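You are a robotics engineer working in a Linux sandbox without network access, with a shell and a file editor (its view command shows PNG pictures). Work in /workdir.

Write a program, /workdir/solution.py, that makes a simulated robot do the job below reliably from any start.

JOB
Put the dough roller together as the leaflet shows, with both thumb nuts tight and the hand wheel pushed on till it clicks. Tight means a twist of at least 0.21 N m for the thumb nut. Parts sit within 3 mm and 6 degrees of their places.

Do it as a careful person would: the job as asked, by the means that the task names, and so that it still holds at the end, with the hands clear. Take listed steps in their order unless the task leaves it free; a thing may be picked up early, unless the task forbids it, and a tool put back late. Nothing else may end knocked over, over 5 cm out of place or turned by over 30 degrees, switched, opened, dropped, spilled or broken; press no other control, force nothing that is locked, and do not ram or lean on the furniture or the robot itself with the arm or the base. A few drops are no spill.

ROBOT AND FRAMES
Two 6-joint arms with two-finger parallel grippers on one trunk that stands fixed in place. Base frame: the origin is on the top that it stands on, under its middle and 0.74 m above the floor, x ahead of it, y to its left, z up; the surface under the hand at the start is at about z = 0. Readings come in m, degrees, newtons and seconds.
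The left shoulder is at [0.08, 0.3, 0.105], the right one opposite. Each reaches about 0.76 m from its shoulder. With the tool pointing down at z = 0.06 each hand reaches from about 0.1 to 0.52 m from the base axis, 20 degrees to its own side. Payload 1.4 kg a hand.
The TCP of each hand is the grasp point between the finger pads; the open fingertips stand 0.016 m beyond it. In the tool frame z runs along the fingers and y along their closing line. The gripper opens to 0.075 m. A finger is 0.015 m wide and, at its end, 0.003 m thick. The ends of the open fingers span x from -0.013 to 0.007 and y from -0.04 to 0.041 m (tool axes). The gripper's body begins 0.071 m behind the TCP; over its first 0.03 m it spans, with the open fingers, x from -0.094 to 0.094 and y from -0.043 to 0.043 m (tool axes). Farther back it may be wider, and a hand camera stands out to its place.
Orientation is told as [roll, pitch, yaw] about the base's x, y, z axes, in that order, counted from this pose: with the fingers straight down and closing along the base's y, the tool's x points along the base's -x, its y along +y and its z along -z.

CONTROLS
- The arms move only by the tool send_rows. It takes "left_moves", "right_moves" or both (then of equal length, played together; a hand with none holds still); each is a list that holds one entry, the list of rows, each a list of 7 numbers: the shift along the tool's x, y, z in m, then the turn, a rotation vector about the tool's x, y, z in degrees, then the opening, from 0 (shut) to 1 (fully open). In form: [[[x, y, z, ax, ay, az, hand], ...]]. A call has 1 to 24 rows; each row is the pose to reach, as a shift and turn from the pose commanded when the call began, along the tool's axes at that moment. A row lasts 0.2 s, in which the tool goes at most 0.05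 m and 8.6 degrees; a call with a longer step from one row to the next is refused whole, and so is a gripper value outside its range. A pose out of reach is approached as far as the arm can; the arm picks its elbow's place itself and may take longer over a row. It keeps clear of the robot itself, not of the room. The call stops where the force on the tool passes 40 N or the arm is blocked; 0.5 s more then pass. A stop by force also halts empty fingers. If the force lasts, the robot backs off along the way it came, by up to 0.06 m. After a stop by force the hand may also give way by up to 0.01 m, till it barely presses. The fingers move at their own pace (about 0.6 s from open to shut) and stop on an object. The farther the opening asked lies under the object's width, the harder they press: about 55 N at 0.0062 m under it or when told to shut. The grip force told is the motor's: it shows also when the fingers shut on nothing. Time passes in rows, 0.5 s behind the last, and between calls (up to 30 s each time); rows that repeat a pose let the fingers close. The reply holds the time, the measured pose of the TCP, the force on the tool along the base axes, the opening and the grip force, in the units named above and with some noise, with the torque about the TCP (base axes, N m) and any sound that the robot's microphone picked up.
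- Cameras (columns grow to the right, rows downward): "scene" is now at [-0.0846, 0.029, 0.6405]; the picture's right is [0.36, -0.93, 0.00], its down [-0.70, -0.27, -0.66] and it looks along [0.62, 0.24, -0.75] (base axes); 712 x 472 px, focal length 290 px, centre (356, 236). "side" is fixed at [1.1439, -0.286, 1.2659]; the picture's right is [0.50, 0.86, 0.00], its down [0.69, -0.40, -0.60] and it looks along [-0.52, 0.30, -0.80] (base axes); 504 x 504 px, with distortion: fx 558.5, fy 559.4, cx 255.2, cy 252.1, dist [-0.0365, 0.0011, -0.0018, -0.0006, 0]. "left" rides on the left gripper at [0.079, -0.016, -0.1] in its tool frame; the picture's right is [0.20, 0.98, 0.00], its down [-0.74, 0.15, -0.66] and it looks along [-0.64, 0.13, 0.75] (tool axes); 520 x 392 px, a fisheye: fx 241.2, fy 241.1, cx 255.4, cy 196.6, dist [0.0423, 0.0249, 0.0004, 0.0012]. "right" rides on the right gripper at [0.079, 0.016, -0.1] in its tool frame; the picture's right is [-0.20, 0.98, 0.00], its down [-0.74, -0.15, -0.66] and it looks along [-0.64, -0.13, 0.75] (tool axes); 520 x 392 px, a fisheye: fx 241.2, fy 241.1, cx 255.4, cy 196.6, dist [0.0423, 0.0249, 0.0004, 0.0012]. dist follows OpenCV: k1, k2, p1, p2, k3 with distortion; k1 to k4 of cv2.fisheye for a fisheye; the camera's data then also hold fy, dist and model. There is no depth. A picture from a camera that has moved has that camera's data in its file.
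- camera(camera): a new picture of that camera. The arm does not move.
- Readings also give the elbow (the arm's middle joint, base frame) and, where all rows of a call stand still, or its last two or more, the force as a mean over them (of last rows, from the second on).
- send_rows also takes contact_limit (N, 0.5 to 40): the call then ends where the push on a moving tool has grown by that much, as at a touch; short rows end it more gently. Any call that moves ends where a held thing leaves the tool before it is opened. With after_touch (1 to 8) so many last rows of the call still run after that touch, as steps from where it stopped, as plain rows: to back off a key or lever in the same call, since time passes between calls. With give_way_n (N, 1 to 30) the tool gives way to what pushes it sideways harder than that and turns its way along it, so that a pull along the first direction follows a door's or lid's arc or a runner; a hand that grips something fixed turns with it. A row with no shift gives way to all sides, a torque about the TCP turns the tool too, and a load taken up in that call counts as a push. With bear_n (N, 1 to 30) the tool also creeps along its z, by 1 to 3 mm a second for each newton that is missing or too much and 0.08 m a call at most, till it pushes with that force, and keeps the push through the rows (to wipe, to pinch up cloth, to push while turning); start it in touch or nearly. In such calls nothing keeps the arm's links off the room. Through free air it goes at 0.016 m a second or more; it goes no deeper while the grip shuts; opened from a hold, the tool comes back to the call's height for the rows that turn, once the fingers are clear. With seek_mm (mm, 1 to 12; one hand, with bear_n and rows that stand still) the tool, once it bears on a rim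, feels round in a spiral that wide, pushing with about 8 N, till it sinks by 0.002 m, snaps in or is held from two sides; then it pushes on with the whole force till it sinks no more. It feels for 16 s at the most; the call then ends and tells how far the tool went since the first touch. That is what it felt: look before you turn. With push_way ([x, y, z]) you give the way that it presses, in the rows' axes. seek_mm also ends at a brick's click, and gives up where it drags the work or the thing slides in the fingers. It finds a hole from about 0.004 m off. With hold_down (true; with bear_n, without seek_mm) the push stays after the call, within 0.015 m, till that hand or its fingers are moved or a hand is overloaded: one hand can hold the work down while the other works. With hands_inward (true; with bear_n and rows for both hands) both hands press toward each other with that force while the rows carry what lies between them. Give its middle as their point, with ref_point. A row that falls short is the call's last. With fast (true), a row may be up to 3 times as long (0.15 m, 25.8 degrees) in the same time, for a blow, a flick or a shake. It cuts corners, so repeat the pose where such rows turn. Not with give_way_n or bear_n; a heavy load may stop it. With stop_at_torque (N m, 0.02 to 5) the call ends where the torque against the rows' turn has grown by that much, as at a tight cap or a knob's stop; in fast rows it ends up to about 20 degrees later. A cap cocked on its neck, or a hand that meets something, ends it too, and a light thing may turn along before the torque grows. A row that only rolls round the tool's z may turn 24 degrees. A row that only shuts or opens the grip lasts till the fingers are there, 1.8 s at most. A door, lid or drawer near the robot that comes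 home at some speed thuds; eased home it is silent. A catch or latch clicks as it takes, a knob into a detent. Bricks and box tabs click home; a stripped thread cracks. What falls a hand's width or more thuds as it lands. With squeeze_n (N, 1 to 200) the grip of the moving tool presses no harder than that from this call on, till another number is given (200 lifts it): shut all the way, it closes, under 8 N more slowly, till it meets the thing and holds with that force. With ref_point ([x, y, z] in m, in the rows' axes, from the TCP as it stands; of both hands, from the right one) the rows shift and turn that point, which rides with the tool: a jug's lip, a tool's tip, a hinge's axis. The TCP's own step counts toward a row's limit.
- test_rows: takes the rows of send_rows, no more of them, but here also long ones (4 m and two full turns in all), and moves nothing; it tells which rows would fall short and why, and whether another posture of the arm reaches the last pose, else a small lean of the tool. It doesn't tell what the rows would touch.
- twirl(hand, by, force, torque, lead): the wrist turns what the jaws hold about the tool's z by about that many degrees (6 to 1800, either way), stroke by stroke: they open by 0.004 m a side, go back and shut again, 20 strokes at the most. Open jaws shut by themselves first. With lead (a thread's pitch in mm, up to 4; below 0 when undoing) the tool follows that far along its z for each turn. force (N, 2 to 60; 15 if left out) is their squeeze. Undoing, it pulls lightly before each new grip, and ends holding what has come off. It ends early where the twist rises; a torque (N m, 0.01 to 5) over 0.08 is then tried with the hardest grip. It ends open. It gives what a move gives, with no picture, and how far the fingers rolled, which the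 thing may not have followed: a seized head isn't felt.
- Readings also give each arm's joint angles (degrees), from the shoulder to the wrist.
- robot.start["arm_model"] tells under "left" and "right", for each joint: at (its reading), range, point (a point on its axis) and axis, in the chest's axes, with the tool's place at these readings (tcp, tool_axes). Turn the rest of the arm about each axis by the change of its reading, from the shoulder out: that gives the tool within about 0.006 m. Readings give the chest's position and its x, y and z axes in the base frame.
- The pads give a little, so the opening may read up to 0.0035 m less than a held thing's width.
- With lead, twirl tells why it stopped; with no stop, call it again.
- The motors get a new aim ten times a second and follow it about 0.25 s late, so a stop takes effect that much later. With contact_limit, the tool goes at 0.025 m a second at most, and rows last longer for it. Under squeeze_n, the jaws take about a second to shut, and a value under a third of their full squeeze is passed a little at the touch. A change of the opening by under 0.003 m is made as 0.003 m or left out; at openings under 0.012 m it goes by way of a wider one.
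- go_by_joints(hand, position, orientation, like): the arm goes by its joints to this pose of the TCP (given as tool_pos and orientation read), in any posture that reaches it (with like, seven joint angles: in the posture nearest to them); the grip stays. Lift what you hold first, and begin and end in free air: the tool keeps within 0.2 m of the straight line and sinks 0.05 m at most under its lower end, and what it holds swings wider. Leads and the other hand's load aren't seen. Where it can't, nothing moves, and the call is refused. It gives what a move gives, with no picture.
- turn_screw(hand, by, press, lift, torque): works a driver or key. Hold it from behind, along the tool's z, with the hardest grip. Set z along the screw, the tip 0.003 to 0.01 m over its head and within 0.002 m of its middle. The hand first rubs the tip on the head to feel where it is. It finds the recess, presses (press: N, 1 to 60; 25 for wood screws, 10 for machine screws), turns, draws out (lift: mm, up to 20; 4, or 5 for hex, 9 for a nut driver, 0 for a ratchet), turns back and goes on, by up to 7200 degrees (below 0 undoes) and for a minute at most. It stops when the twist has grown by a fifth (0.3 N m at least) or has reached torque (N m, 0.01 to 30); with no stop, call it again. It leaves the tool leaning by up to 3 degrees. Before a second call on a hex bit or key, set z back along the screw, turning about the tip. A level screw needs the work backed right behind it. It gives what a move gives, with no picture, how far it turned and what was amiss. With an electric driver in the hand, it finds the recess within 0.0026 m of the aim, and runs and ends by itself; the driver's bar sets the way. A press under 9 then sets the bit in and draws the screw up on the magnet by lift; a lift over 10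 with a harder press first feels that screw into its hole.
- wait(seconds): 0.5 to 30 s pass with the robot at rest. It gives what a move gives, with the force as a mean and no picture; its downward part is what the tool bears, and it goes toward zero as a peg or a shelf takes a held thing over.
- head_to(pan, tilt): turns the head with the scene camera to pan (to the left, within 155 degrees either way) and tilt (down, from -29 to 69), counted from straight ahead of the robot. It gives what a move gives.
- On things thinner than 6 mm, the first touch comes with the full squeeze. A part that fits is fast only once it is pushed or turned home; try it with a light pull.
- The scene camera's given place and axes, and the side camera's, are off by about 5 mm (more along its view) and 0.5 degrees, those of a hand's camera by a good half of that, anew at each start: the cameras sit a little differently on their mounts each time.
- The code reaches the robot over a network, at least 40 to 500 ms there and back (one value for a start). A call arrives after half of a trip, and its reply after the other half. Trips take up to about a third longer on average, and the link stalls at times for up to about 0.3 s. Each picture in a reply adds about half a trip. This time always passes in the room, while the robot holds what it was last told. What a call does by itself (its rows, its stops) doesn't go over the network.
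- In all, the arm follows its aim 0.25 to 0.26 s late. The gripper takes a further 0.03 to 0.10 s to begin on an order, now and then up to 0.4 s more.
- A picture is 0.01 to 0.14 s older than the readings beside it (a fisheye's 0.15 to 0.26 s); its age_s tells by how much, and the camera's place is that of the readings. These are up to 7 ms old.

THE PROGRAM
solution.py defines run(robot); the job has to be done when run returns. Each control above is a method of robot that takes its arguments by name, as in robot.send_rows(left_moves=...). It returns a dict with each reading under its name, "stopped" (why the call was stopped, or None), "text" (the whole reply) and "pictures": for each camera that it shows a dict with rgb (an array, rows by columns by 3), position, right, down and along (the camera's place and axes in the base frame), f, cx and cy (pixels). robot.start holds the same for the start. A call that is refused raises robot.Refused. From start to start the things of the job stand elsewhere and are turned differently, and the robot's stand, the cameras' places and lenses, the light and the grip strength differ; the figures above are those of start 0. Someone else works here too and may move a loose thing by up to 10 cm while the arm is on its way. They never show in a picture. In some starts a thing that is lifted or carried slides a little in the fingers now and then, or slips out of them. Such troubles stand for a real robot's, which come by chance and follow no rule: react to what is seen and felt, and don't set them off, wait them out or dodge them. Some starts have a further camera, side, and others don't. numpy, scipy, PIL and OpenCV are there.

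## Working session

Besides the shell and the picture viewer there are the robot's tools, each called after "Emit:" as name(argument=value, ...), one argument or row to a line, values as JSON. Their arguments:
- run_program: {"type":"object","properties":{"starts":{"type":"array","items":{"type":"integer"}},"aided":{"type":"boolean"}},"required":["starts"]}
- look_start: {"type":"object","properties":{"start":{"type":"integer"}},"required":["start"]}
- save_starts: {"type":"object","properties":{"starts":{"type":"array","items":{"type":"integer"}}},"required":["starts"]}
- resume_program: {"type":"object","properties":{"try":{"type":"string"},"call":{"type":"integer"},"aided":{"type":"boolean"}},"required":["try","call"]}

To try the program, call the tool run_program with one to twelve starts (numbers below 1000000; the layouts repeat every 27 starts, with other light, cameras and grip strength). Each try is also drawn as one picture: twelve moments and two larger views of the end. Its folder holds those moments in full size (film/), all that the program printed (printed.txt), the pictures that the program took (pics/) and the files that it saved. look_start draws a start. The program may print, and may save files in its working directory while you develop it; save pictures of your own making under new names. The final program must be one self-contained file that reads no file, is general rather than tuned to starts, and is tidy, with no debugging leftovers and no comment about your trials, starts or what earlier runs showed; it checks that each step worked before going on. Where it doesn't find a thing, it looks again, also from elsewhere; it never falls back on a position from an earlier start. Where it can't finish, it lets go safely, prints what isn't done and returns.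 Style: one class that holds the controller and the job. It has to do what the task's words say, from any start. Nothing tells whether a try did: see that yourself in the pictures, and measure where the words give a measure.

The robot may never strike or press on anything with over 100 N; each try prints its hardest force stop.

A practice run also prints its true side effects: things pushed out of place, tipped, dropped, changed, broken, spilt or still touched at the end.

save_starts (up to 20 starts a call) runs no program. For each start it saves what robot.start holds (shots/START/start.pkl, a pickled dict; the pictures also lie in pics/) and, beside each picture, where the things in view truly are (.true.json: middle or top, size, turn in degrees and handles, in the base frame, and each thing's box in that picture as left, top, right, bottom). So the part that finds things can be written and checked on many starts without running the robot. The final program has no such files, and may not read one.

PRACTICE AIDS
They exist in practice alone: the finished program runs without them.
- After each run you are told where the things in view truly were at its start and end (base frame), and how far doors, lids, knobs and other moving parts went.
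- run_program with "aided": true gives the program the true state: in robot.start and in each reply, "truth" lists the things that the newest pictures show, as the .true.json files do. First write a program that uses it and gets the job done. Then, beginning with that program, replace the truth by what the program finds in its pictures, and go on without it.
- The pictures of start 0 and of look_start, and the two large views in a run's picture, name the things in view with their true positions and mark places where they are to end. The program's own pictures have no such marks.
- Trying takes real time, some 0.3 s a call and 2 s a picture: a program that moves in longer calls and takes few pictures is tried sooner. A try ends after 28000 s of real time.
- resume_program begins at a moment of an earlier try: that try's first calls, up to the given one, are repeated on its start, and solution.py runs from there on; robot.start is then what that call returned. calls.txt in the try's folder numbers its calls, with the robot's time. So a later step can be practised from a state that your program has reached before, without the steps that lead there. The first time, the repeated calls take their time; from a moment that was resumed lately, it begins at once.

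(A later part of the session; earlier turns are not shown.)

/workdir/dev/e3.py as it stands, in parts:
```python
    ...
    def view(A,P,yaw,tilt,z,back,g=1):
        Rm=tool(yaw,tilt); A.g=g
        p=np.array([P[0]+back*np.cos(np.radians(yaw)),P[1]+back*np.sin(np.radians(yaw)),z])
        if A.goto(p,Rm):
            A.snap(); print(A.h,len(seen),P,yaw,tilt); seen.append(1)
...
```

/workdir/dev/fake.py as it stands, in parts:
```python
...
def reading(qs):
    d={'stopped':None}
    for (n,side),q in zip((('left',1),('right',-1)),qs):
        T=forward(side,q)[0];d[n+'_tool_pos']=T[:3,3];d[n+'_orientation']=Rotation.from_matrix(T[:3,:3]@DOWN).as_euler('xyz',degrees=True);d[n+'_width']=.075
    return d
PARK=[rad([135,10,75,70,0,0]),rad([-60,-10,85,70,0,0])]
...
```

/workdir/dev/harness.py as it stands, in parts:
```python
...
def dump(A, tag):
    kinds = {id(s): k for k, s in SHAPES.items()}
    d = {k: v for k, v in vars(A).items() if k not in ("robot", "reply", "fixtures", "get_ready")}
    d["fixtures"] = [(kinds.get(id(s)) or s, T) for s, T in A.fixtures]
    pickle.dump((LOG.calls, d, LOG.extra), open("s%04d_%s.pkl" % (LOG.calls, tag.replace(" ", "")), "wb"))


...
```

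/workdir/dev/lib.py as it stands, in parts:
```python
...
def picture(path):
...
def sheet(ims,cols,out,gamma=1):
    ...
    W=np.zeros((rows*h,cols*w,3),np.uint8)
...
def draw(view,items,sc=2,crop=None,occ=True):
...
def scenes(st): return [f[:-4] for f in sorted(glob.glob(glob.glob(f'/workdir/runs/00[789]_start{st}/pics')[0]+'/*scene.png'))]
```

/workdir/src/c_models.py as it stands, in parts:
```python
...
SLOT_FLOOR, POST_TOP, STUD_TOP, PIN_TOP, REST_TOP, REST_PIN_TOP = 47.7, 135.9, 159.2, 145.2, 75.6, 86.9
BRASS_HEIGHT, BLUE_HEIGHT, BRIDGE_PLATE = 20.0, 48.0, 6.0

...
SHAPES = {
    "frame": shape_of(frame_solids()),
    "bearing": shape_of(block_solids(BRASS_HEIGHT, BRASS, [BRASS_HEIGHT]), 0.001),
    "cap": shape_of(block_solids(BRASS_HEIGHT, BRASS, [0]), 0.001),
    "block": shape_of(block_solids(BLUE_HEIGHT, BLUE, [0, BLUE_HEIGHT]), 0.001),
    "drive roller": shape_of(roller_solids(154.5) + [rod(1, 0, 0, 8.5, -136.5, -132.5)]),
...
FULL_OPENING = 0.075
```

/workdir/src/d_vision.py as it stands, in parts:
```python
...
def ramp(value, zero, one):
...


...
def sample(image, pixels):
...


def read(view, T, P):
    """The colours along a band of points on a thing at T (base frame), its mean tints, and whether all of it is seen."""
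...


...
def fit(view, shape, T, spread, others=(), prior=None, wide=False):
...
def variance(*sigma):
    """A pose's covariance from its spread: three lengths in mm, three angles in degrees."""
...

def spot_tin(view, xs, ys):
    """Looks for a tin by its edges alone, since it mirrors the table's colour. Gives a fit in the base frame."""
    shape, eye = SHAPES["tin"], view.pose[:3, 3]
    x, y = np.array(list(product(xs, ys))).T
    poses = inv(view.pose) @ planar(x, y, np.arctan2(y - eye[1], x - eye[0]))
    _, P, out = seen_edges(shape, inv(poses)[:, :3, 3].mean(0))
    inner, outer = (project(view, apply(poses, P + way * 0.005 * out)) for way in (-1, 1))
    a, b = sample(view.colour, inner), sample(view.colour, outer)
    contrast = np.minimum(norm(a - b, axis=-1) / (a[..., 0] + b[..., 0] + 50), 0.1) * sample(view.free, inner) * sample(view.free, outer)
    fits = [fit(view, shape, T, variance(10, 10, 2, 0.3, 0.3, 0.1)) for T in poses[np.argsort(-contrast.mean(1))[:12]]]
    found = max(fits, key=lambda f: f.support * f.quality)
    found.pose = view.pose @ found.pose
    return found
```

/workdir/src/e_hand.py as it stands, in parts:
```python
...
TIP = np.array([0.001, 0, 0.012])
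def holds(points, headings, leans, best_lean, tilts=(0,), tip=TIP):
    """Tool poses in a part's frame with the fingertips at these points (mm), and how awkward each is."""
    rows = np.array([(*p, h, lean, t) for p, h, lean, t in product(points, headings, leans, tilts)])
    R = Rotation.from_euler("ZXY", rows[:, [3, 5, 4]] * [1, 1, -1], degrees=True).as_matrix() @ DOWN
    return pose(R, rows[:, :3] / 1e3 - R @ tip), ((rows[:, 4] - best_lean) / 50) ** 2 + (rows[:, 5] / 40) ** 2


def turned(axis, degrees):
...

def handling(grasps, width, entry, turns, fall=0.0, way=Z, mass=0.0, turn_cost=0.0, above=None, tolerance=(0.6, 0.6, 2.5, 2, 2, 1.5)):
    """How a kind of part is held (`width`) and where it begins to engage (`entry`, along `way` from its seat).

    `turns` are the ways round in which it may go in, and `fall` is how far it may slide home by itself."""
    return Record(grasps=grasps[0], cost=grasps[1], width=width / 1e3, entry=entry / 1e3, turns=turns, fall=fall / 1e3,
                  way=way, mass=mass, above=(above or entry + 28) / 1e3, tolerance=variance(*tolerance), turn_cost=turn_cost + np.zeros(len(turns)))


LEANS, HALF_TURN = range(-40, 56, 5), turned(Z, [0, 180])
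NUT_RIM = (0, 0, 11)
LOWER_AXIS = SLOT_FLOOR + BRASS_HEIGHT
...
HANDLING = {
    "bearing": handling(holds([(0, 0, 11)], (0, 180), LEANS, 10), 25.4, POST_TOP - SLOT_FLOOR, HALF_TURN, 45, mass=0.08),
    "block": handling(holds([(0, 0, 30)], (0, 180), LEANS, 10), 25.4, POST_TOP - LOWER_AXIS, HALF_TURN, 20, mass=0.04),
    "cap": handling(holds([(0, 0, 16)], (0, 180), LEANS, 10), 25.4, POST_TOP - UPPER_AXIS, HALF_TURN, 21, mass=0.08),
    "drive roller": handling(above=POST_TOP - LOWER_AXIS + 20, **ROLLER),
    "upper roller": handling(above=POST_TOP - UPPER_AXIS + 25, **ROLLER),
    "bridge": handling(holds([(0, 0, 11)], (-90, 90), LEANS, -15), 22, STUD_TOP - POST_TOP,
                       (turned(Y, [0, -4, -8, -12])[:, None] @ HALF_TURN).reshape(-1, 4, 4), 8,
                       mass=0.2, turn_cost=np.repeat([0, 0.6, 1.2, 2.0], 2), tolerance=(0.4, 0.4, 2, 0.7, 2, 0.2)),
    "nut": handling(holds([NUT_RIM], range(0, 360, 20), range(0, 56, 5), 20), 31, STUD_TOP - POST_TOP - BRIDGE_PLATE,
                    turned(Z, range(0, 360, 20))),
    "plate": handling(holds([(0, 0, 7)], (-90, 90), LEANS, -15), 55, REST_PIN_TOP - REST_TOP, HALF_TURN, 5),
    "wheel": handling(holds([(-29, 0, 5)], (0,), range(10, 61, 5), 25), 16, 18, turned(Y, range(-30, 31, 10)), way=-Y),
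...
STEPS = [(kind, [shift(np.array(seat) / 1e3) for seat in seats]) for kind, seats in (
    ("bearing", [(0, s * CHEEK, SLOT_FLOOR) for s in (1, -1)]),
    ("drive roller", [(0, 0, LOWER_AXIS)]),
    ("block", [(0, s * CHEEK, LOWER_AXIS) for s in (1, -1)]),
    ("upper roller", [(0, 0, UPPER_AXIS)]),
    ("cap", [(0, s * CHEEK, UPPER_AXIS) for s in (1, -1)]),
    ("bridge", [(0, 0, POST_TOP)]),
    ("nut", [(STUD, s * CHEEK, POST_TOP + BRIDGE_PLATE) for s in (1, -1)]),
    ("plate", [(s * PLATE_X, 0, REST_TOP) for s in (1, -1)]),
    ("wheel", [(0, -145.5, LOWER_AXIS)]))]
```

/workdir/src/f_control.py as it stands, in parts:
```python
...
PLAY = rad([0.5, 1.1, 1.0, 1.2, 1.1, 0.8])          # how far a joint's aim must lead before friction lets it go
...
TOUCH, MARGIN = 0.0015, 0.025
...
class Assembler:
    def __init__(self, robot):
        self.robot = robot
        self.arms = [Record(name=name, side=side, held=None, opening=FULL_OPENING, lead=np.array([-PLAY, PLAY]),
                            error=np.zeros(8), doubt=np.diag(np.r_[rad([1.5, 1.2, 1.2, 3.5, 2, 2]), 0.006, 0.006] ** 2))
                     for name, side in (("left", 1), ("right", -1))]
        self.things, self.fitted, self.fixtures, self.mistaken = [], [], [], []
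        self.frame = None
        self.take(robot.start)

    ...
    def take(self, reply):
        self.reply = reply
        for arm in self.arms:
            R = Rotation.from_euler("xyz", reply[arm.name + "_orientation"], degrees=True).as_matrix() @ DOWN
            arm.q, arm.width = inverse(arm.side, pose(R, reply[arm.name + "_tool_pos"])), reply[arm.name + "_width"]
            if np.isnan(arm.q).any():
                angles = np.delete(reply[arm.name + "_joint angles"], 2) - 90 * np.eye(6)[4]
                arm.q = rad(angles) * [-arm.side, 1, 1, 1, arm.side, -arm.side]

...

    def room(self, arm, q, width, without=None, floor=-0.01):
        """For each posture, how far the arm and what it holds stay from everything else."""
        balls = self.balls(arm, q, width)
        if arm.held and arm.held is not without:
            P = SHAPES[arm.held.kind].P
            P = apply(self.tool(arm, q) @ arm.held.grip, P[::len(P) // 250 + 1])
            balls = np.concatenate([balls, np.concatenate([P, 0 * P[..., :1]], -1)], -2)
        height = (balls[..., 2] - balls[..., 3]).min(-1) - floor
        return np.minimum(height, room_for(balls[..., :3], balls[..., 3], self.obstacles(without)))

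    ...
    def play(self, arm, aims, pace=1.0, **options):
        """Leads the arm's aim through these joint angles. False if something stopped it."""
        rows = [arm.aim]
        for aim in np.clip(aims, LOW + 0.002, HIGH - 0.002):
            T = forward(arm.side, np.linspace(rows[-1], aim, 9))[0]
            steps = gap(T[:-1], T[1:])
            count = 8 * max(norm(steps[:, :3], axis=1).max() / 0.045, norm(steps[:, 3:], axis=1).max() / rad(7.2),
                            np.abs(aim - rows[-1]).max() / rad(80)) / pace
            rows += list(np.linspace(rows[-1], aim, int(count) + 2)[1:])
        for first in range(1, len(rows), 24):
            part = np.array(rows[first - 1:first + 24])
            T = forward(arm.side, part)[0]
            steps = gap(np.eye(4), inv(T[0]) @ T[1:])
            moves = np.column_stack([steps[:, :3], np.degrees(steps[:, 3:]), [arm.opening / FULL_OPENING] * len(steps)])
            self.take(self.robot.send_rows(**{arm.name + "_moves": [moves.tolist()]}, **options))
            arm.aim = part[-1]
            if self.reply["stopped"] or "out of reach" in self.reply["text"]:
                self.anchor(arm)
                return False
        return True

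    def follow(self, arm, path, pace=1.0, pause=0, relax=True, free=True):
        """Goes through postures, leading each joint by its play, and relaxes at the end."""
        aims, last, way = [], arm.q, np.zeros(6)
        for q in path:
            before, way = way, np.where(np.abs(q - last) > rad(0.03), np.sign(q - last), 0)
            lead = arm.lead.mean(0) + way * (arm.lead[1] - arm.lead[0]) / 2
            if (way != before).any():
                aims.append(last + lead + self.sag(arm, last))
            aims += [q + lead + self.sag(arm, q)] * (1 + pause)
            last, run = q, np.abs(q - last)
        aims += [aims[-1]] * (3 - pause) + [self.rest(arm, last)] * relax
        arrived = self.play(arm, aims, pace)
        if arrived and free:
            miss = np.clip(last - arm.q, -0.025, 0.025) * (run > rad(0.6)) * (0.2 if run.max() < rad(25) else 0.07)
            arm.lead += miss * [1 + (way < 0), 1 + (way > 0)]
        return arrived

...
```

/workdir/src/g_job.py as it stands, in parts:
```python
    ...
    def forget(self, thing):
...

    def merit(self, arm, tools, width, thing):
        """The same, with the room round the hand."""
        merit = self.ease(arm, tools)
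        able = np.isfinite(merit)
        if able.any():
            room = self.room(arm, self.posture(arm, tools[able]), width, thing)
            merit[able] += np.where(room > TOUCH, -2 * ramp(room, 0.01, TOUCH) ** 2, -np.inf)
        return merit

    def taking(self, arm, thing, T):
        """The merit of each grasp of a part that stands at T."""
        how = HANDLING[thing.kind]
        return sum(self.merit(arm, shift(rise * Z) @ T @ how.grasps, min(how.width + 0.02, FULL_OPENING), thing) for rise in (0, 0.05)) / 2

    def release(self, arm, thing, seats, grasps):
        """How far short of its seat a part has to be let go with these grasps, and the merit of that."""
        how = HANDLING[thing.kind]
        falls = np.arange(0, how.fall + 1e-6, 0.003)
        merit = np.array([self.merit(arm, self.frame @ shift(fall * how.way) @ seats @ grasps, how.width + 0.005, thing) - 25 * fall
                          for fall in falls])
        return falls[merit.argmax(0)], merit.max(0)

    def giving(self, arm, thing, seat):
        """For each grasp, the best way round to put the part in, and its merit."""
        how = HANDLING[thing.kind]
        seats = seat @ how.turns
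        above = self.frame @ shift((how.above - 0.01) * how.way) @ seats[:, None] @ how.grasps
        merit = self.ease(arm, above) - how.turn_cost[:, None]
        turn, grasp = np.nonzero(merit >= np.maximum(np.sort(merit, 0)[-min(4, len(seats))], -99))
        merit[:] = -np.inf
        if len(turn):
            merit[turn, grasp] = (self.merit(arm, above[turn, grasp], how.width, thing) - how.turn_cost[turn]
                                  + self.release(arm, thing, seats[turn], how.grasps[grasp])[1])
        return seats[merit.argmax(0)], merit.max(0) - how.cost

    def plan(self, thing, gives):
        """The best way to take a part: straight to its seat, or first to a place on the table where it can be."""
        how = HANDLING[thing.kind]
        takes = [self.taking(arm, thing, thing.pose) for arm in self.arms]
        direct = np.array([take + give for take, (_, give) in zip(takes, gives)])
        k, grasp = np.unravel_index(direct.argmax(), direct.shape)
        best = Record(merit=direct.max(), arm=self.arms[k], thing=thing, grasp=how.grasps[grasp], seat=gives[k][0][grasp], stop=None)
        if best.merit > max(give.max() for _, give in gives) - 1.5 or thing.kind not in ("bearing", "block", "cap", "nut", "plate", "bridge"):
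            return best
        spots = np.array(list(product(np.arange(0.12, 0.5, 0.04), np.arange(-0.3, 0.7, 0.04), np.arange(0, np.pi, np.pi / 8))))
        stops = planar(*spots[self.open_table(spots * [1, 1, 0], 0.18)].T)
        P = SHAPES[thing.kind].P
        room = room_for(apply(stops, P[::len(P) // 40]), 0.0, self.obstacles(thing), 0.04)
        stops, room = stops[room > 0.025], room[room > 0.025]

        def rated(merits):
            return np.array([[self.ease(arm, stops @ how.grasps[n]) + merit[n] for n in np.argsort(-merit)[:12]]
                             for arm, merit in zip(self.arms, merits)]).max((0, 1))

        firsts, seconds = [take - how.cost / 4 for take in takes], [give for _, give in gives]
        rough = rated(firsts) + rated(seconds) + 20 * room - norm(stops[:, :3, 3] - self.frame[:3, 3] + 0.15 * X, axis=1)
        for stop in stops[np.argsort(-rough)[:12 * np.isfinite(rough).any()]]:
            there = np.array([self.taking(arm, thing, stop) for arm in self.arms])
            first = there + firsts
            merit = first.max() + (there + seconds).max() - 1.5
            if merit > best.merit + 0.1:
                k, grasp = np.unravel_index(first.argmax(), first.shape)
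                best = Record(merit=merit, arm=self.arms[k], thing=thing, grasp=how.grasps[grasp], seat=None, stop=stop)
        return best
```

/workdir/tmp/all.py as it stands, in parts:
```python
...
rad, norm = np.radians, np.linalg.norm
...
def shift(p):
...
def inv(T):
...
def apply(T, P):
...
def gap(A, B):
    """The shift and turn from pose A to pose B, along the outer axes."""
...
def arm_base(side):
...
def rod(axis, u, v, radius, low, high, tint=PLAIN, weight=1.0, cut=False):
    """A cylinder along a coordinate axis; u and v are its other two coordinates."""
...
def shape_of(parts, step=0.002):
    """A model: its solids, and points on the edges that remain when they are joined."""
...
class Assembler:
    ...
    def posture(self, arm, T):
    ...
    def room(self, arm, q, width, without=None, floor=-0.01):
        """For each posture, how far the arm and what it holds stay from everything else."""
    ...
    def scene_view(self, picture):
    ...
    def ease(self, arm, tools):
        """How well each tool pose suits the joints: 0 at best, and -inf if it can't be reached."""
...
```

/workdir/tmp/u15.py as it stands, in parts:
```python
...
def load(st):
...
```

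View /workdir/tmp/a.jpg

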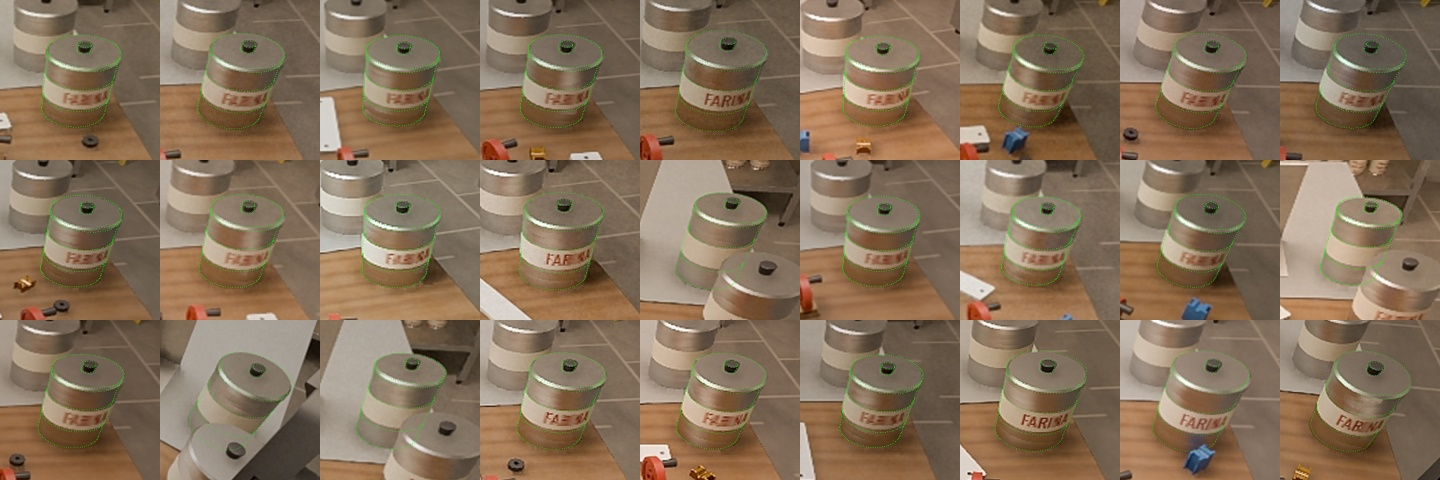

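```bash
cd /workdir && python3 - <<'E'
def sub(f,a,b,n=1):
    s=open(f).read(); assert a in s,(f,a); open(f,'w').write(s.replace(a,b,n))
sub('src/d_vision.py','''def spot_tin(view, xs, ys):
    """Looks for a tin by its edges alone, since it mirrors the table's colour. Gives a fit in the base frame."""''','''def spot_tins(view, xs, ys):
    """Looks for tins by their edges alone, since they mirror the table's colour. Gives poses in the base frame."""''')
s=open('src/d_vision.py').read()
a=s.index('    contrast = np.minimum(norm(a - b')
s=s[:a]+'''    contrast = np.minimum(norm(a - b, axis=-1) / (a[..., 0] + b[..., 0] + 50), 0.1)
    score, found = (contrast * sample(view.free, inner) * sample(view.free, outer)).mean(1), []
    for _ in range(3):
        close = np.hypot(x - x[score.argmax()], y - y[score.argmax()]) < 0.1
        fits = [fit(view, shape, T, variance(10, 10, 2, 0.3, 0.3, 0.1)) for T in poses[np.argsort(-score * close)[:4]]]
        found.append(max(fits, key=lambda f: f.quality * f.support))
        score[close] = 0
    return [view.pose @ f.pose for f in found if f.quality > 0.42 and f.support > 70]


'''
open('src/d_vision.py','w').write(s)
sub('src/c_models.py','BRIDGE_PLATE = 20.0, 48.0, 6.0','NUT_SEAT = 20.0, 48.0, 145.0')
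sub('src/e_hand.py','STUD_TOP - POST_TOP - BRIDGE_PLATE','STUD_TOP - NUT_SEAT')
sub('src/e_hand.py','POST_TOP + BRIDGE_PLATE','NUT_SEAT')
sub('src/e_hand.py','(0, -145.5, LOWER_AXIS)','(0, -147, LOWER_AXIS)')
E
cat > tmp/v5.py <<'E'
exec(open('dev/fake.py').read())
ims=[];tins={}
for st in range(27):
    A=Assembler(Record(start=reading(PARK)))
    v=A.scene_view(picture(scenes(st)[-2]));tins[st]=spot_tins(v,np.arange(.15,.85,.008),np.arange(-.75,-.1,.008))
    print(st,[(T[:2,3]*1e3).round() for T in tins[st]])
    if st==19: sheet([draw(v,[(SHAPES['tin'],inv(v.pose)@T) for T in tins[st]],1)],1,'tmp/a.jpg')
pickle.dump(tins,open('tmp/tins.pkl','wb'))
E
python3 tmp/v5.py
cat > tmp/v6.py <<'E'
exec(open('tmp/u15.py').read().split("if __name__")[0])
rows=np.array(list(product(range(-60,61,15),(-90,90),range(-40,46,5),(0,-4,-8,-12,4))))
G=np.array([holds([(0,y,7)],[h],[l],0)[0][0] for y,h,l,t in rows]);TT=turned(Y,rows[:,3])
for st in range(27):
    A=load(st);A.things=[]
    for kind,seats in STEPS[:7]:
        A.fitted+=[Record(kind=kind,pose=A.frame@s) for s in seats]
    seat=STEPS[7][1][0];txt=''
    for arm in A.arms:
        top=A.frame@shift(.019*Z)@seat@TT@G;low=A.frame@shift(.006*Z)@seat@TT@G
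        ok=np.isfinite(A.ease(arm,top))&np.isfinite(A.ease(arm,low))
        if not ok.any(): txt+=' | none';continue
        q=A.posture(arm,low[ok]);room=A.room(arm,q,.057,None)
        for name,m in (('any',np.ones(len(room),bool)),('level',rows[ok][:,3]==0)):
            if m.any():
                k=np.argmax(np.where(m,room,-1));txt+=' | %s %s room %.1f %s'%(arm.name,name,room[k]*1e3,rows[ok][k])
    print(st,(A.frame[:2,3]*1e3).round(),txt)
E
python3 tmp/v6.py
```

```text
0 [array([ 684., -234.])]
1 [array([ 646., -339.]), array([ 449., -662.])]
2 [array([ 669., -205.])]
3 [array([ 706., -280.])]
4 [array([ 677., -301.])]
5 [array([ 670., -191.]), array([ 508., -588.])]
6 [array([ 635., -403.])]
7 [array([ 629., -442.]), array([ 859., -449.])]
8 [array([ 636., -457.])]
9 [array([ 679., -308.])]
10 [array([ 697., -344.])]
11 [array([ 698., -195.])]
12 [array([ 715., -241.])]
13 [array([ 574., -473.]), array([ 811., -507.])]
14 [array([ 661., -223.])]
15 [array([ 686., -331.]), array([ 494., -725.])]
16 [array([ 618., -432.]), array([ 849., -437.])]
17 [array([ 582., -474.]), array([ 817., -489.])]
18 [array([ 673., -374.])]
19 [array([ 402., -585.])]
20 [array([ 559., -466.]), array([ 795., -497.])]
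21 [array([ 669., -342.])]
22 [array([ 619., -385.]), array([ 852., -373.])]
23 [array([ 612., -313.]), array([ 848., -311.])]
24 [array([ 600., -292.]), array([ 830., -272.])]
25 [array([ 588., -424.]), array([ 826., -436.])]
26 [array([ 700., -520.]), array([ 461., -480.])]
0 [401. 265.]  | left any room 6.8 [-60 -90  30   4] | left level room 5.5 [-60  90   5   0] | none
1 [407. 184.]  | left any room 7.0 [ 15 -90  35   4] | left level room 5.5 [ 15 -90   5   0] | right any room -8.7 [-30  90  45  -8] | right level room -13.1 [-60  90  45   0]
2 [335. 253.]  | left any room 10.4 [ 15 -90   0   4] | left level room 5.5 [-60  90   5   0] | right any room -19.1 [-60  90  45 -12]
3 [407. 206.]  | left any room 9.4 [ 30 -90  20   4] | left level room 5.5 [  0 -90   5   0] | right any room -19.1 [-60  90  45 -12]
4 [401. 186.]  | left any room 9.9 [ 30 -90  15   4] | left level room 5.5 [  0 -90   5   0] | right any room -12.9 [-15  90  45 -12]
5 [318. 255.]  | left any room 10.4 [ 15 -90   0   4] | left level room 5.5 [-60  90   5   0] | right any room -17.2 [-60  90  45  -8]
6 [432. 120.]  | left any room 4.7 [  0 -90  45   4] | left level room 3.8 [-60 -90  30   0] | right any room -2.8 [-30  90  40  -4] | right level room -5.0 [-30  90  45   0]
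7 [443.  98.]  | left any room 1.9 [  0 -90  40   0] | left level room 1.9 [  0 -90  40   0] | right any room 0.2 [-15  90  45   0] | right level room 0.2 [-15  90  45   0]
8 [450.  93.]  | left any room 0.2 [-60 -90  45   0] | left level room 0.2 [-60 -90  45   0] | right any room 0.2 [-15  90  45   0] | right level room 0.2 [-15  90  45   0]
9 [400. 171.]  | left any room 9.9 [ 15 -90  15   4] | left level room 5.5 [  0 -90   5   0] | right any room -8.7 [-30  90  45  -8]
10 [418. 154.]  | left any room 8.7 [ 30 -90  25   4] | left level room 5.5 [ 60 -90   5   0] | right any room -8.7 [-30  90  45  -8]
11 [358. 256.]  | left any room 10.4 [ 15 -90   0   4] | left level room 5.5 [-60  90   5   0] | none
12 [393. 223.]  | left any room 10.3 [ 45 -90   5   4] | left level room 5.5 [-60  90   5   0] | none
13 [440.  83.]  | left any room 0.2 [-60 -90  45   0] | left level room 0.2 [-60 -90  45   0] | right any room 6.1 [-15  90  40   4] | right level room 3.1 [-30  90  35   0]
14 [357. 255.]  | left any room 10.4 [ 15 -90   0   4] | left level room 5.5 [-60  90   5   0] | right any room -19.1 [-60  90  45 -12]
15 [460. 207.]  | left any room 0.2 [-60 -90  45   0] | left level room 0.2 [-60 -90  45   0] | none
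16 [432. 108.]  | left any room 3.1 [ 15 -90  35   0] | left level room 3.1 [ 15 -90  35   0] | right any room 1.9 [-30  90  40   0] | right level room 1.9 [-30  90  40   0]
17 [414.  64.]  | left any room 4.7 [  0 -90  45   4] | left level room 3.8 [ 15 -90  30   0] | right any room 7.5 [-45  90  30   4] | right level room 4.5 [-45  90  25   0]
18 [430. 144.]  | left any room 6.1 [ 15 -90  40   4] | left level room 5.1 [ 60 -90  20   0] | right any room -8.7 [-15  90  45  -8] | right level room -13.1 [-60  90  45   0]
19 [405. 101.]  | left any room 4.7 [60 90 45  4] | left level room 3.8 [60 90 30  0] | right any room 9.9 [-45  90  15   4] | right level room 5.5 [-60  90  15   0]
20 [427.  82.]  | left any room 1.4 [-60 -90  40   0] | left level room 1.4 [-60 -90  40   0] | right any room 7.0 [-30  90  35   4] | right level room 3.8 [-45  90  30   0]
21 [418. 163.]  | left any room 7.9 [ 15 -90  30   4] | left level room 5.5 [ 60 -90  15   0] | right any room -8.7 [-30  90  45  -8]
22 [389. 132.]  | left any room 9.4 [ 30 -90  20   4] | left level room 5.5 [ 15 -90   5   0] | right any room 4.7 [ 0 90 45  4] | right level room 1.9 [-15  90  40   0]
23 [408. 215.]  | left any room 6.8 [-60 -90  30   4] | left level room 5.5 [  0 -90   5   0] | right any room -12.9 [-30  90  45 -12]
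24 [358. 215.]  | left any room 10.4 [ 15 -90   0   4] | left level room 5.5 [-60  90   5   0] | right any room -6.9 [-30  90  45  -4] | right level room -13.1 [-45  90  45   0]
25 [402. 120.]  | left any room 7.0 [ 15 -90  35   4] | left level room 5.5 [ 60 -90  15   0] | right any room 6.1 [-15  90  40   4] | right level room 3.1 [-30  90  35   0]
26 [339.  86.]  | left any room 10.2 [ 45 -90  10   4] | left level room 5.5 [  0 -90   5   0] | right any room 9.9 [-45  90  15   4] | right level room 5.5 [-60  90  15   0]
```

View /workdir/tmp/a.jpg

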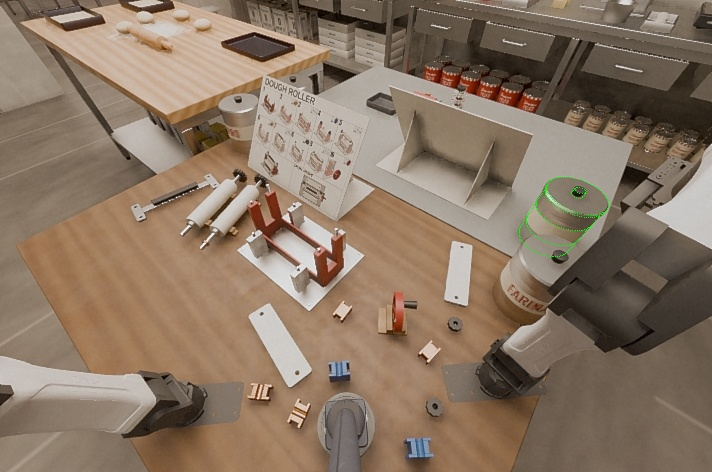

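```bash
cd /workdir && python3 - <<'E'
def sub(f,a,b,n=1):
    s=open(f).read(); assert a in s,(f,a); open(f,'w').write(s.replace(a,b,n))
f='src/f_control.py'
sub(f,'''            count = 8 * max(norm(steps[:, :3], axis=1).max() / 0.045, norm(steps[:, 3:], axis=1).max() / rad(7.2),''',
'''            count = 8 * max(norm(steps[:, :3], axis=1).max() / 0.047, norm(steps[:, 3:], axis=1).max() / rad(8.2),''')
sub(f,'''            if (way != before).any():
''','''            if (way != before).any() and (pause or not aims):
''')
sub(f,'''            arm.lead += miss * [1 + (way < 0), 1 + (way > 0)]
''','''            arm.lead = np.clip(arm.lead + miss * [1 + (way < 0), 1 + (way > 0)], [-2.2 * PLAY, 0.3 * PLAY], [-0.3 * PLAY, 2.2 * PLAY])
''')
sub(f,'without=None, floor=-0.01','without=None, floor=-0.006')
sub(f,'''        self.reply = reply
''','''        self.reply = reply
        self.snapped |= "snap" in reply.get("text", "")
''')
sub(f,'''        self.frame = None
''','''        self.frame, self.snapped = None, False
''')
e='src/e_hand.py'
sub(e,'''((rows[:, 4] - best_lean) / 50) ** 2 + (rows[:, 5] / 40) ** 2''','''((rows[:, 4] - best_lean) / 50) ** 2 + (rows[:, 5] / 40) ** 2 + (rows[:, 1] / 45) ** 2''')
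sub(e,'above=None, tolerance','above=None, skews=(), tolerance')
sub(e,'way=way, mass=mass,','way=way, mass=mass, skews=skews,')
sub(e,'HALF_TURN, 45, mass=0.08)','HALF_TURN, 45, mass=0.08, skews=(15, 30))')
sub(e,'HALF_TURN, 20, mass=0.04)','HALF_TURN, 20, mass=0.04, skews=(15, 30))')
sub(e,'HALF_TURN, 21, mass=0.08)','HALF_TURN, 21, mass=0.08, skews=(15, 30))')
sub(e,'''handling(holds([(0, 0, 7)], (-90, 90), LEANS, -15), 55, REST_PIN_TOP - REST_TOP, HALF_TURN, 5)''',
'''handling(holds([(0, y, 7) for y in (0, 20, -20, 45, -45, 75, -75)], (-90, 90), LEANS, -15), 55,
                      REST_PIN_TOP - REST_TOP, HALF_TURN, 6, above=29, skews=(8, 15))''')
sub(e,'''holds([(0, 0, 11)], (-90, 90), LEANS, -15), 22,''','''holds([(0, y, 11) for y in (0, 25, -25, 55, -55)], (-90, 90), LEANS, -15), 22,''')
sub(e,'mass=0.2, turn_cost','mass=0.2, skews=(15, 30), turn_cost')
sub(e,'LEANS, HALF_TURN = range(-40, 56, 5)','LEANS, HALF_TURN = range(-45, 51, 5)')
sub(e,'range(0, 56, 5), 20), 31','range(0, 51, 5), 20), 31')
g='src/g_job.py'
s=open(g).read()
a=s.index('    def merit');b=s.index('    def release')
s=s[:a]+'''    def merit(self, arm, tools, width, thing):
        """The same, with the room round the hand."""
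        merit = self.ease(arm, tools)
        able = np.isfinite(merit)
        if able.any():
            room = self.room(arm, self.posture(arm, tools[able]), width, thing)
            merit[able] += np.where(room > -TOUCH, -2 * ramp(room, 0.01, TOUCH) ** 2 - 3 * ramp(room, TOUCH, -TOUCH), -np.inf)
        return merit

    def taking(self, arm, thing, T, skews=(0,)):
        """For each grasp of a part that stands at T: its merit, and how the tool has to stand in the part's frame.

        Fingers that come askew turn the part as they close."""
        how = HANDLING[thing.kind]
        tips = shift(apply(how.grasps, TIP[None])[:, 0])
        tools = tips @ turned(Z, skews)[:, None] @ inv(tips) @ how.grasps
        merit = sum(self.merit(arm, shift(rise * Z) @ T @ tools, how.gape, thing) for rise in (0, 0.045)) / 2
        merit -= np.abs(skews)[:, None] / 15
        return merit.max(0), tools[merit.argmax(0), np.arange(len(tips))]

'''+s[b:]
s=s.replace('''        return seats[merit.argmax(0)], merit.max(0) - how.cost
''','''        stretch = max(norm((apply(self.frame, seat[:3, 3]) - arm_base(arm.side))[:2]) - 0.49, 0)
        return seats[merit.argmax(0)], merit.max(0) - how.cost - stretch * (50 if thing.kind == "nut" else 15)
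''')
s=s.replace('''        takes = [self.taking(arm, thing, thing.pose) for arm in self.arms]
''','''        takes, tools = zip(*[self.taking(arm, thing, thing.pose) for arm in self.arms])
        if np.max(takes - how.cost / 4) < -1.5:
            takes, tools = zip(*[self.taking(arm, thing, thing.pose, np.r_[0, how.skews, -how.skews]) for arm in self.arms])
''')
s=s.replace('grasp=how.grasps[grasp], seat=gives[k][0][grasp], stop=None)','grasp=how.grasps[grasp], tool=tools[k][grasp],\n                      seat=gives[k][0][grasp], stop=None)')
s=s.replace('grasp=how.grasps[grasp], seat=None, stop=stop)','grasp=how.grasps[grasp], tool=tools[k][grasp],\n                              seat=None, stop=stop)')
s=s.replace('there = np.array([self.taking(arm, thing, stop) for','there = np.array([self.taking(arm, thing, stop)[0] for')
open(g,'w').write(s)
sub(e,'way=way, mass=mass, skews=skews,','way=way, mass=mass, skews=np.array(skews), gape=min(width / 1e3 + 0.025, FULL_OPENING),')
E
cat > tmp/u15.py <<'E'
exec(open('dev/fake.py').read())
def load(st):
    A=Assembler(Record(start=reading(PARK)));fr,fx,th=pickle.load(open(f'tmp/w{st}.pkl','rb'))
    A.frame=fr;A.fixtures+=list(zip([SHAPES['frame'],shape_of([rod(2,0,0,45,0,650)],.05),SHAPES['leaflet']],fx));A.things=th
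    A.fixtures+=[(SHAPES['tin'],T) for T in pickle.load(open('tmp/tins.pkl','rb'))[st]]
    for a in A.arms:a.frame=fr
    return A
def desc(p):
    z=p.grasp[:3,2];sk=np.degrees(norm(gap(p.grasp,p.tool)[3:]));y=apply(p.grasp,TIP)[1]*1e3
    return ('k%d'%sk if sk>1 else '')+('y%d'%round(y) if abs(y)>1 else '')
if __name__=='__main__':
  for st in map(int,sys.argv[1:]):
    A=load(st);t0=time.time();out=[]
    for kind,seats in STEPS:
        for seat in seats:
            txt=kind[:3]+':'
            for k in range(4):
                things=[t for t in A.things if t.kind==kind]
                gives=[A.giving(a,things[0] if things else Record(kind=kind),seat) for a in A.arms]
                if not things: txt+='?%.1f'%max(g.max() for _,g in gives);A.fitted.append(Record(kind=kind,pose=A.frame@seat));break
                p=max((A.plan(t,gives) for t in things),key=lambda p:p.merit)
                txt+=p.arm.name[0].upper()+'%.1f'%-p.merit
                if not np.isfinite(p.merit): txt+='!!!(give%.1f take%.1f)'%(max(g.max() for _,g in gives),max(A.taking(a,p.thing,p.thing.pose)[0].max() for a in A.arms))
                else: txt+=desc(p)
                if p.stop is not None: p.thing.pose=p.stop;txt+='>';continue
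                A.forget(p.thing);p.thing.pose=A.frame@seat;A.fitted.append(p.thing);break
            out.append(txt)
    print(st,'%.0fs'%(time.time()-t0),' '.join(out),flush=True)
E
(python3 tmp/u15.py $(seq 0 13) > tmp/p1.txt & python3 tmp/u15.py $(seq 14 26) > tmp/p2.txt; wait); cat tmp/p1.txt tmp/p2.txt
```

```text
0 4s bea:L0.6 bea:L0.9 dri:?-0.2 blo:L0.5 blo:R1.8>L0.2 upp:?-0.1 cap:L0.8 cap:L0.5 bri:L2.1 nut:L-0.0 nut:R1.5>L0.0 pla:L1.5 pla:L5.0k14y20>L1.3 whe:L1.1
1 3s bea:L0.8 bea:R1.2 dri:L0.2y-1 blo:L0.5 blo:R1.8>L0.3 upp:L0.1y-3 cap:L1.1 cap:L0.8 bri:L1.9 nut:L0.0 nut:L0.0 pla:L2.1 pla:Linf!!!(give-1.3 take-inf) whe:R1.1
2 4s bea:L0.6 bea:L0.6 dri:?-0.2 blo:L0.4 blo:R1.3 upp:?-0.0 cap:L0.7 cap:R1.5 bri:?-0.9 nut:L-0.0 nut:L0.2 pla:L2.5y-20 pla:R3.4y-45>L1.3 whe:L1.1
3 3s bea:L0.6 bea:R1.7 dri:L0.2 blo:L0.4 blo:L0.9 upp:L0.1y-3 cap:L0.8 cap:L0.5 bri:L1.7 nut:L0.0 nut:L0.0 pla:L1.8 pla:R2.9>L1.3 whe:R1.4
4 4s bea:L0.6 bea:L0.7 dri:L0.2y-1 blo:L0.4 blo:R0.8 upp:L0.1y-2 cap:L0.9 cap:L0.7 bri:L0.6y-25 nut:L0.1 nut:R1.6>L0.0 pla:L1.6 pla:L3.2y45 whe:R1.1
5 3s bea:L0.6 bea:R1.6 dri:?-0.2 blo:L0.8 blo:R1.2 upp:?-0.0 cap:L0.7 cap:L0.4 bri:?-0.8 nut:L-0.0 nut:L0.0 pla:L1.3 pla:L1.7 whe:L1.1
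6 3s bea:L0.6 bea:R1.3 dri:L0.2y-1 blo:L0.8 blo:R0.5 upp:L0.1y-3 cap:L1.0 cap:R0.6 bri:L2.1 nut:L0.3 nut:R0.4 pla:L3.7y20 pla:R3.2 whe:?-1.1
7 4s bea:L0.7 bea:L0.9 dri:L0.2y-1 blo:L0.6 blo:R0.5 upp:L0.1y-2 cap:L1.2 cap:R0.6 bri:L2.3 nut:L0.0 nut:R0.0 pla:L7.6 pla:R5.1k14y-45>L1.3 whe:R1.1
8 2s bea:L0.7 bea:R0.8 dri:L0.2y-1 blo:L0.5 blo:R2.0>R0.5 upp:L0.2y-1 cap:L1.2 cap:R0.6 bri:L1.5 nut:L0.0 nut:R0.1 pla:L8.2 pla:R3.1 whe:R1.1
9 7s bea:L0.6 bea:R2.1k14 dri:L0.2y-2 blo:R2.0>L0.4 blo:R0.6 upp:?-0.0 cap:R2.3>L0.8 cap:R0.8 bri:L1.4 nut:R1.5>L-0.0 nut:R1.5>L0.0 pla:L3.1y-45 pla:R3.4>L1.3 whe:R1.1
10 3s bea:L0.6 bea:L3.2k29 dri:L0.4y-1 blo:L0.5 blo:R0.6 upp:L0.1y-2 cap:L0.8 cap:L0.7 bri:L1.4 nut:L0.6 nut:?-0.0 pla:L2.4 pla:R2.9>L1.3 whe:R1.1
11 5s bea:L1.1 bea:R1.8 dri:?-0.2 blo:L0.4 blo:R1.7 upp:?-0.0 cap:L0.7 cap:L0.5 bri:?-0.7 nut:L0.0 nut:L2.3>L-0.0 pla:L1.5 pla:L3.4y-20>L1.3 whe:L1.1
12 4s bea:L0.6 bea:L0.7 dri:?-0.2 blo:R1.9>L0.4 blo:R1.4 upp:?-0.0 cap:L1.5 cap:R1.7 bri:?-0.5 nut:L0.0 nut:L0.0 pla:L1.4 pla:R3.4y-20>L1.3 whe:L1.1
13 4s bea:L0.7 bea:R0.8 dri:L0.2y-1 blo:L0.5 blo:L0.5 upp:L0.2 cap:L0.8 cap:R0.6 bri:L2.8 nut:L0.7 nut:R0.0 pla:R7.8>R6.1y20 pla:R5.0k15y-45>L1.3 whe:R1.1
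14 3s bea:L0.6 bea:R1.8 dri:?-0.2 blo:L0.4 blo:L0.2 upp:?-0.0 cap:L0.7 cap:L0.4 bri:L1.1y25 nut:L-0.0 nut:L0.3 pla:L1.3 pla:L2.3 whe:L1.1
15 3s bea:L0.7 bea:L0.7 dri:L0.2y-1 blo:L0.5 blo:R1.8>L0.3 upp:L0.2 cap:L0.8 cap:L0.5 bri:L3.0k15y25 nut:L0.2 nut:L0.5 pla:L10.0y-75 pla:R3.3y-20>L1.3 whe:R1.8
16 5s bea:R2.1>L0.6 bea:?-0.8 dri:L0.2y-1 blo:L0.5 blo:R0.5 upp:L0.1y-2 cap:L1.1 cap:R0.6 bri:L2.2 nut:R1.5>L0.0 nut:R0.1 pla:L4.4y20 pla:R3.7>L1.3 whe:R1.1
17 4s bea:R2.1>L0.6 bea:?-0.7 dri:L0.4y-2 blo:L1.9k14 blo:R0.4 upp:L0.1y-3 cap:L0.8 cap:R0.5 bri:L1.7 nut:L0.0 nut:R0.0 pla:R3.9y20 pla:R4.0k7y-20>L1.4 whe:R1.1
18 3s bea:L0.8 bea:R0.9 dri:L0.2y-1 blo:L0.5 blo:R0.5 upp:L0.1y-2 cap:L1.2 cap:R0.8 bri:L1.9 nut:L0.0 nut:R1.3 pla:L3.0y20 pla:R3.8y-45>L1.3 whe:R1.1
19 5s bea:L0.7 bea:L2.1>L0.6 dri:L1.4y1 blo:R2.0>L0.5 blo:L3.0k29 upp:L0.7y4 cap:R2.4>L0.9 cap:?-0.4 bri:Linf!!!(give-1.4 take-inf) nut:L0.1 nut:R0.0 pla:R2.9y-20 pla:R3.2>L1.3 whe:L4.1
20 3s bea:L0.7 bea:R0.8 dri:L0.2y-1 blo:L0.5 blo:R0.5 upp:L0.2 cap:L0.9 cap:R0.6 bri:L2.4 nut:L0.0 nut:R0.3 pla:R4.6y-20 pla:R2.2 whe:R1.1
21 4s bea:L0.6 bea:L0.7 dri:L0.2y-1 blo:L0.5 blo:R0.7 upp:L0.1y-3 cap:L0.8 cap:L0.5 bri:L0.6y-25 nut:L0.3 nut:R1.5>L0.0 pla:L2.6y20 pla:R3.5y-20>L1.3 whe:R1.1
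22 4s bea:L0.6 bea:R0.8 dri:?-0.2 blo:L0.6 blo:R0.5 upp:?-0.0 cap:L0.9 cap:R0.6 bri:L1.4 nut:R1.5>L-0.0 nut:R0.1 pla:L2.0y-20 pla:R2.9 whe:R1.1
23 5s bea:L0.6 bea:L1.1 dri:L0.2y-1 blo:L0.6 blo:L2.4k29 upp:L0.2 cap:L0.8 cap:L0.5 bri:L2.2 nut:L-0.0 nut:R1.5>L0.0 pla:L2.0 pla:R3.1>L1.3 whe:L1.1
24 4s bea:L0.6 bea:L0.6 dri:?-0.2 blo:L0.5 blo:R1.0 upp:?-0.0 cap:L0.8 cap:R0.9 bri:L2.1k15y25 nut:L0.0 nut:L0.8 pla:L1.4 pla:R3.2y20>L1.3 whe:R1.1
25 4s bea:R2.1>L0.6 bea:R1.8 dri:L0.2y-1 blo:L0.5 blo:R0.8 upp:L0.1y-2 cap:L1.1 cap:R0.6 bri:L1.9 nut:L0.0 nut:R0.1 pla:L2.6y20 pla:L4.5y75>L1.3 whe:R1.1
26 5s bea:L0.8 bea:R1.1 dri:L0.2y-1 blo:L0.4 blo:R0.8 upp:L0.0y-3 cap:L1.1 cap:L0.5 bri:L1.5y-25 nut:L0.4 nut:R0.2 pla:R3.0>L1.4 pla:R3.3y45>L1.3 whe:R1.1
```

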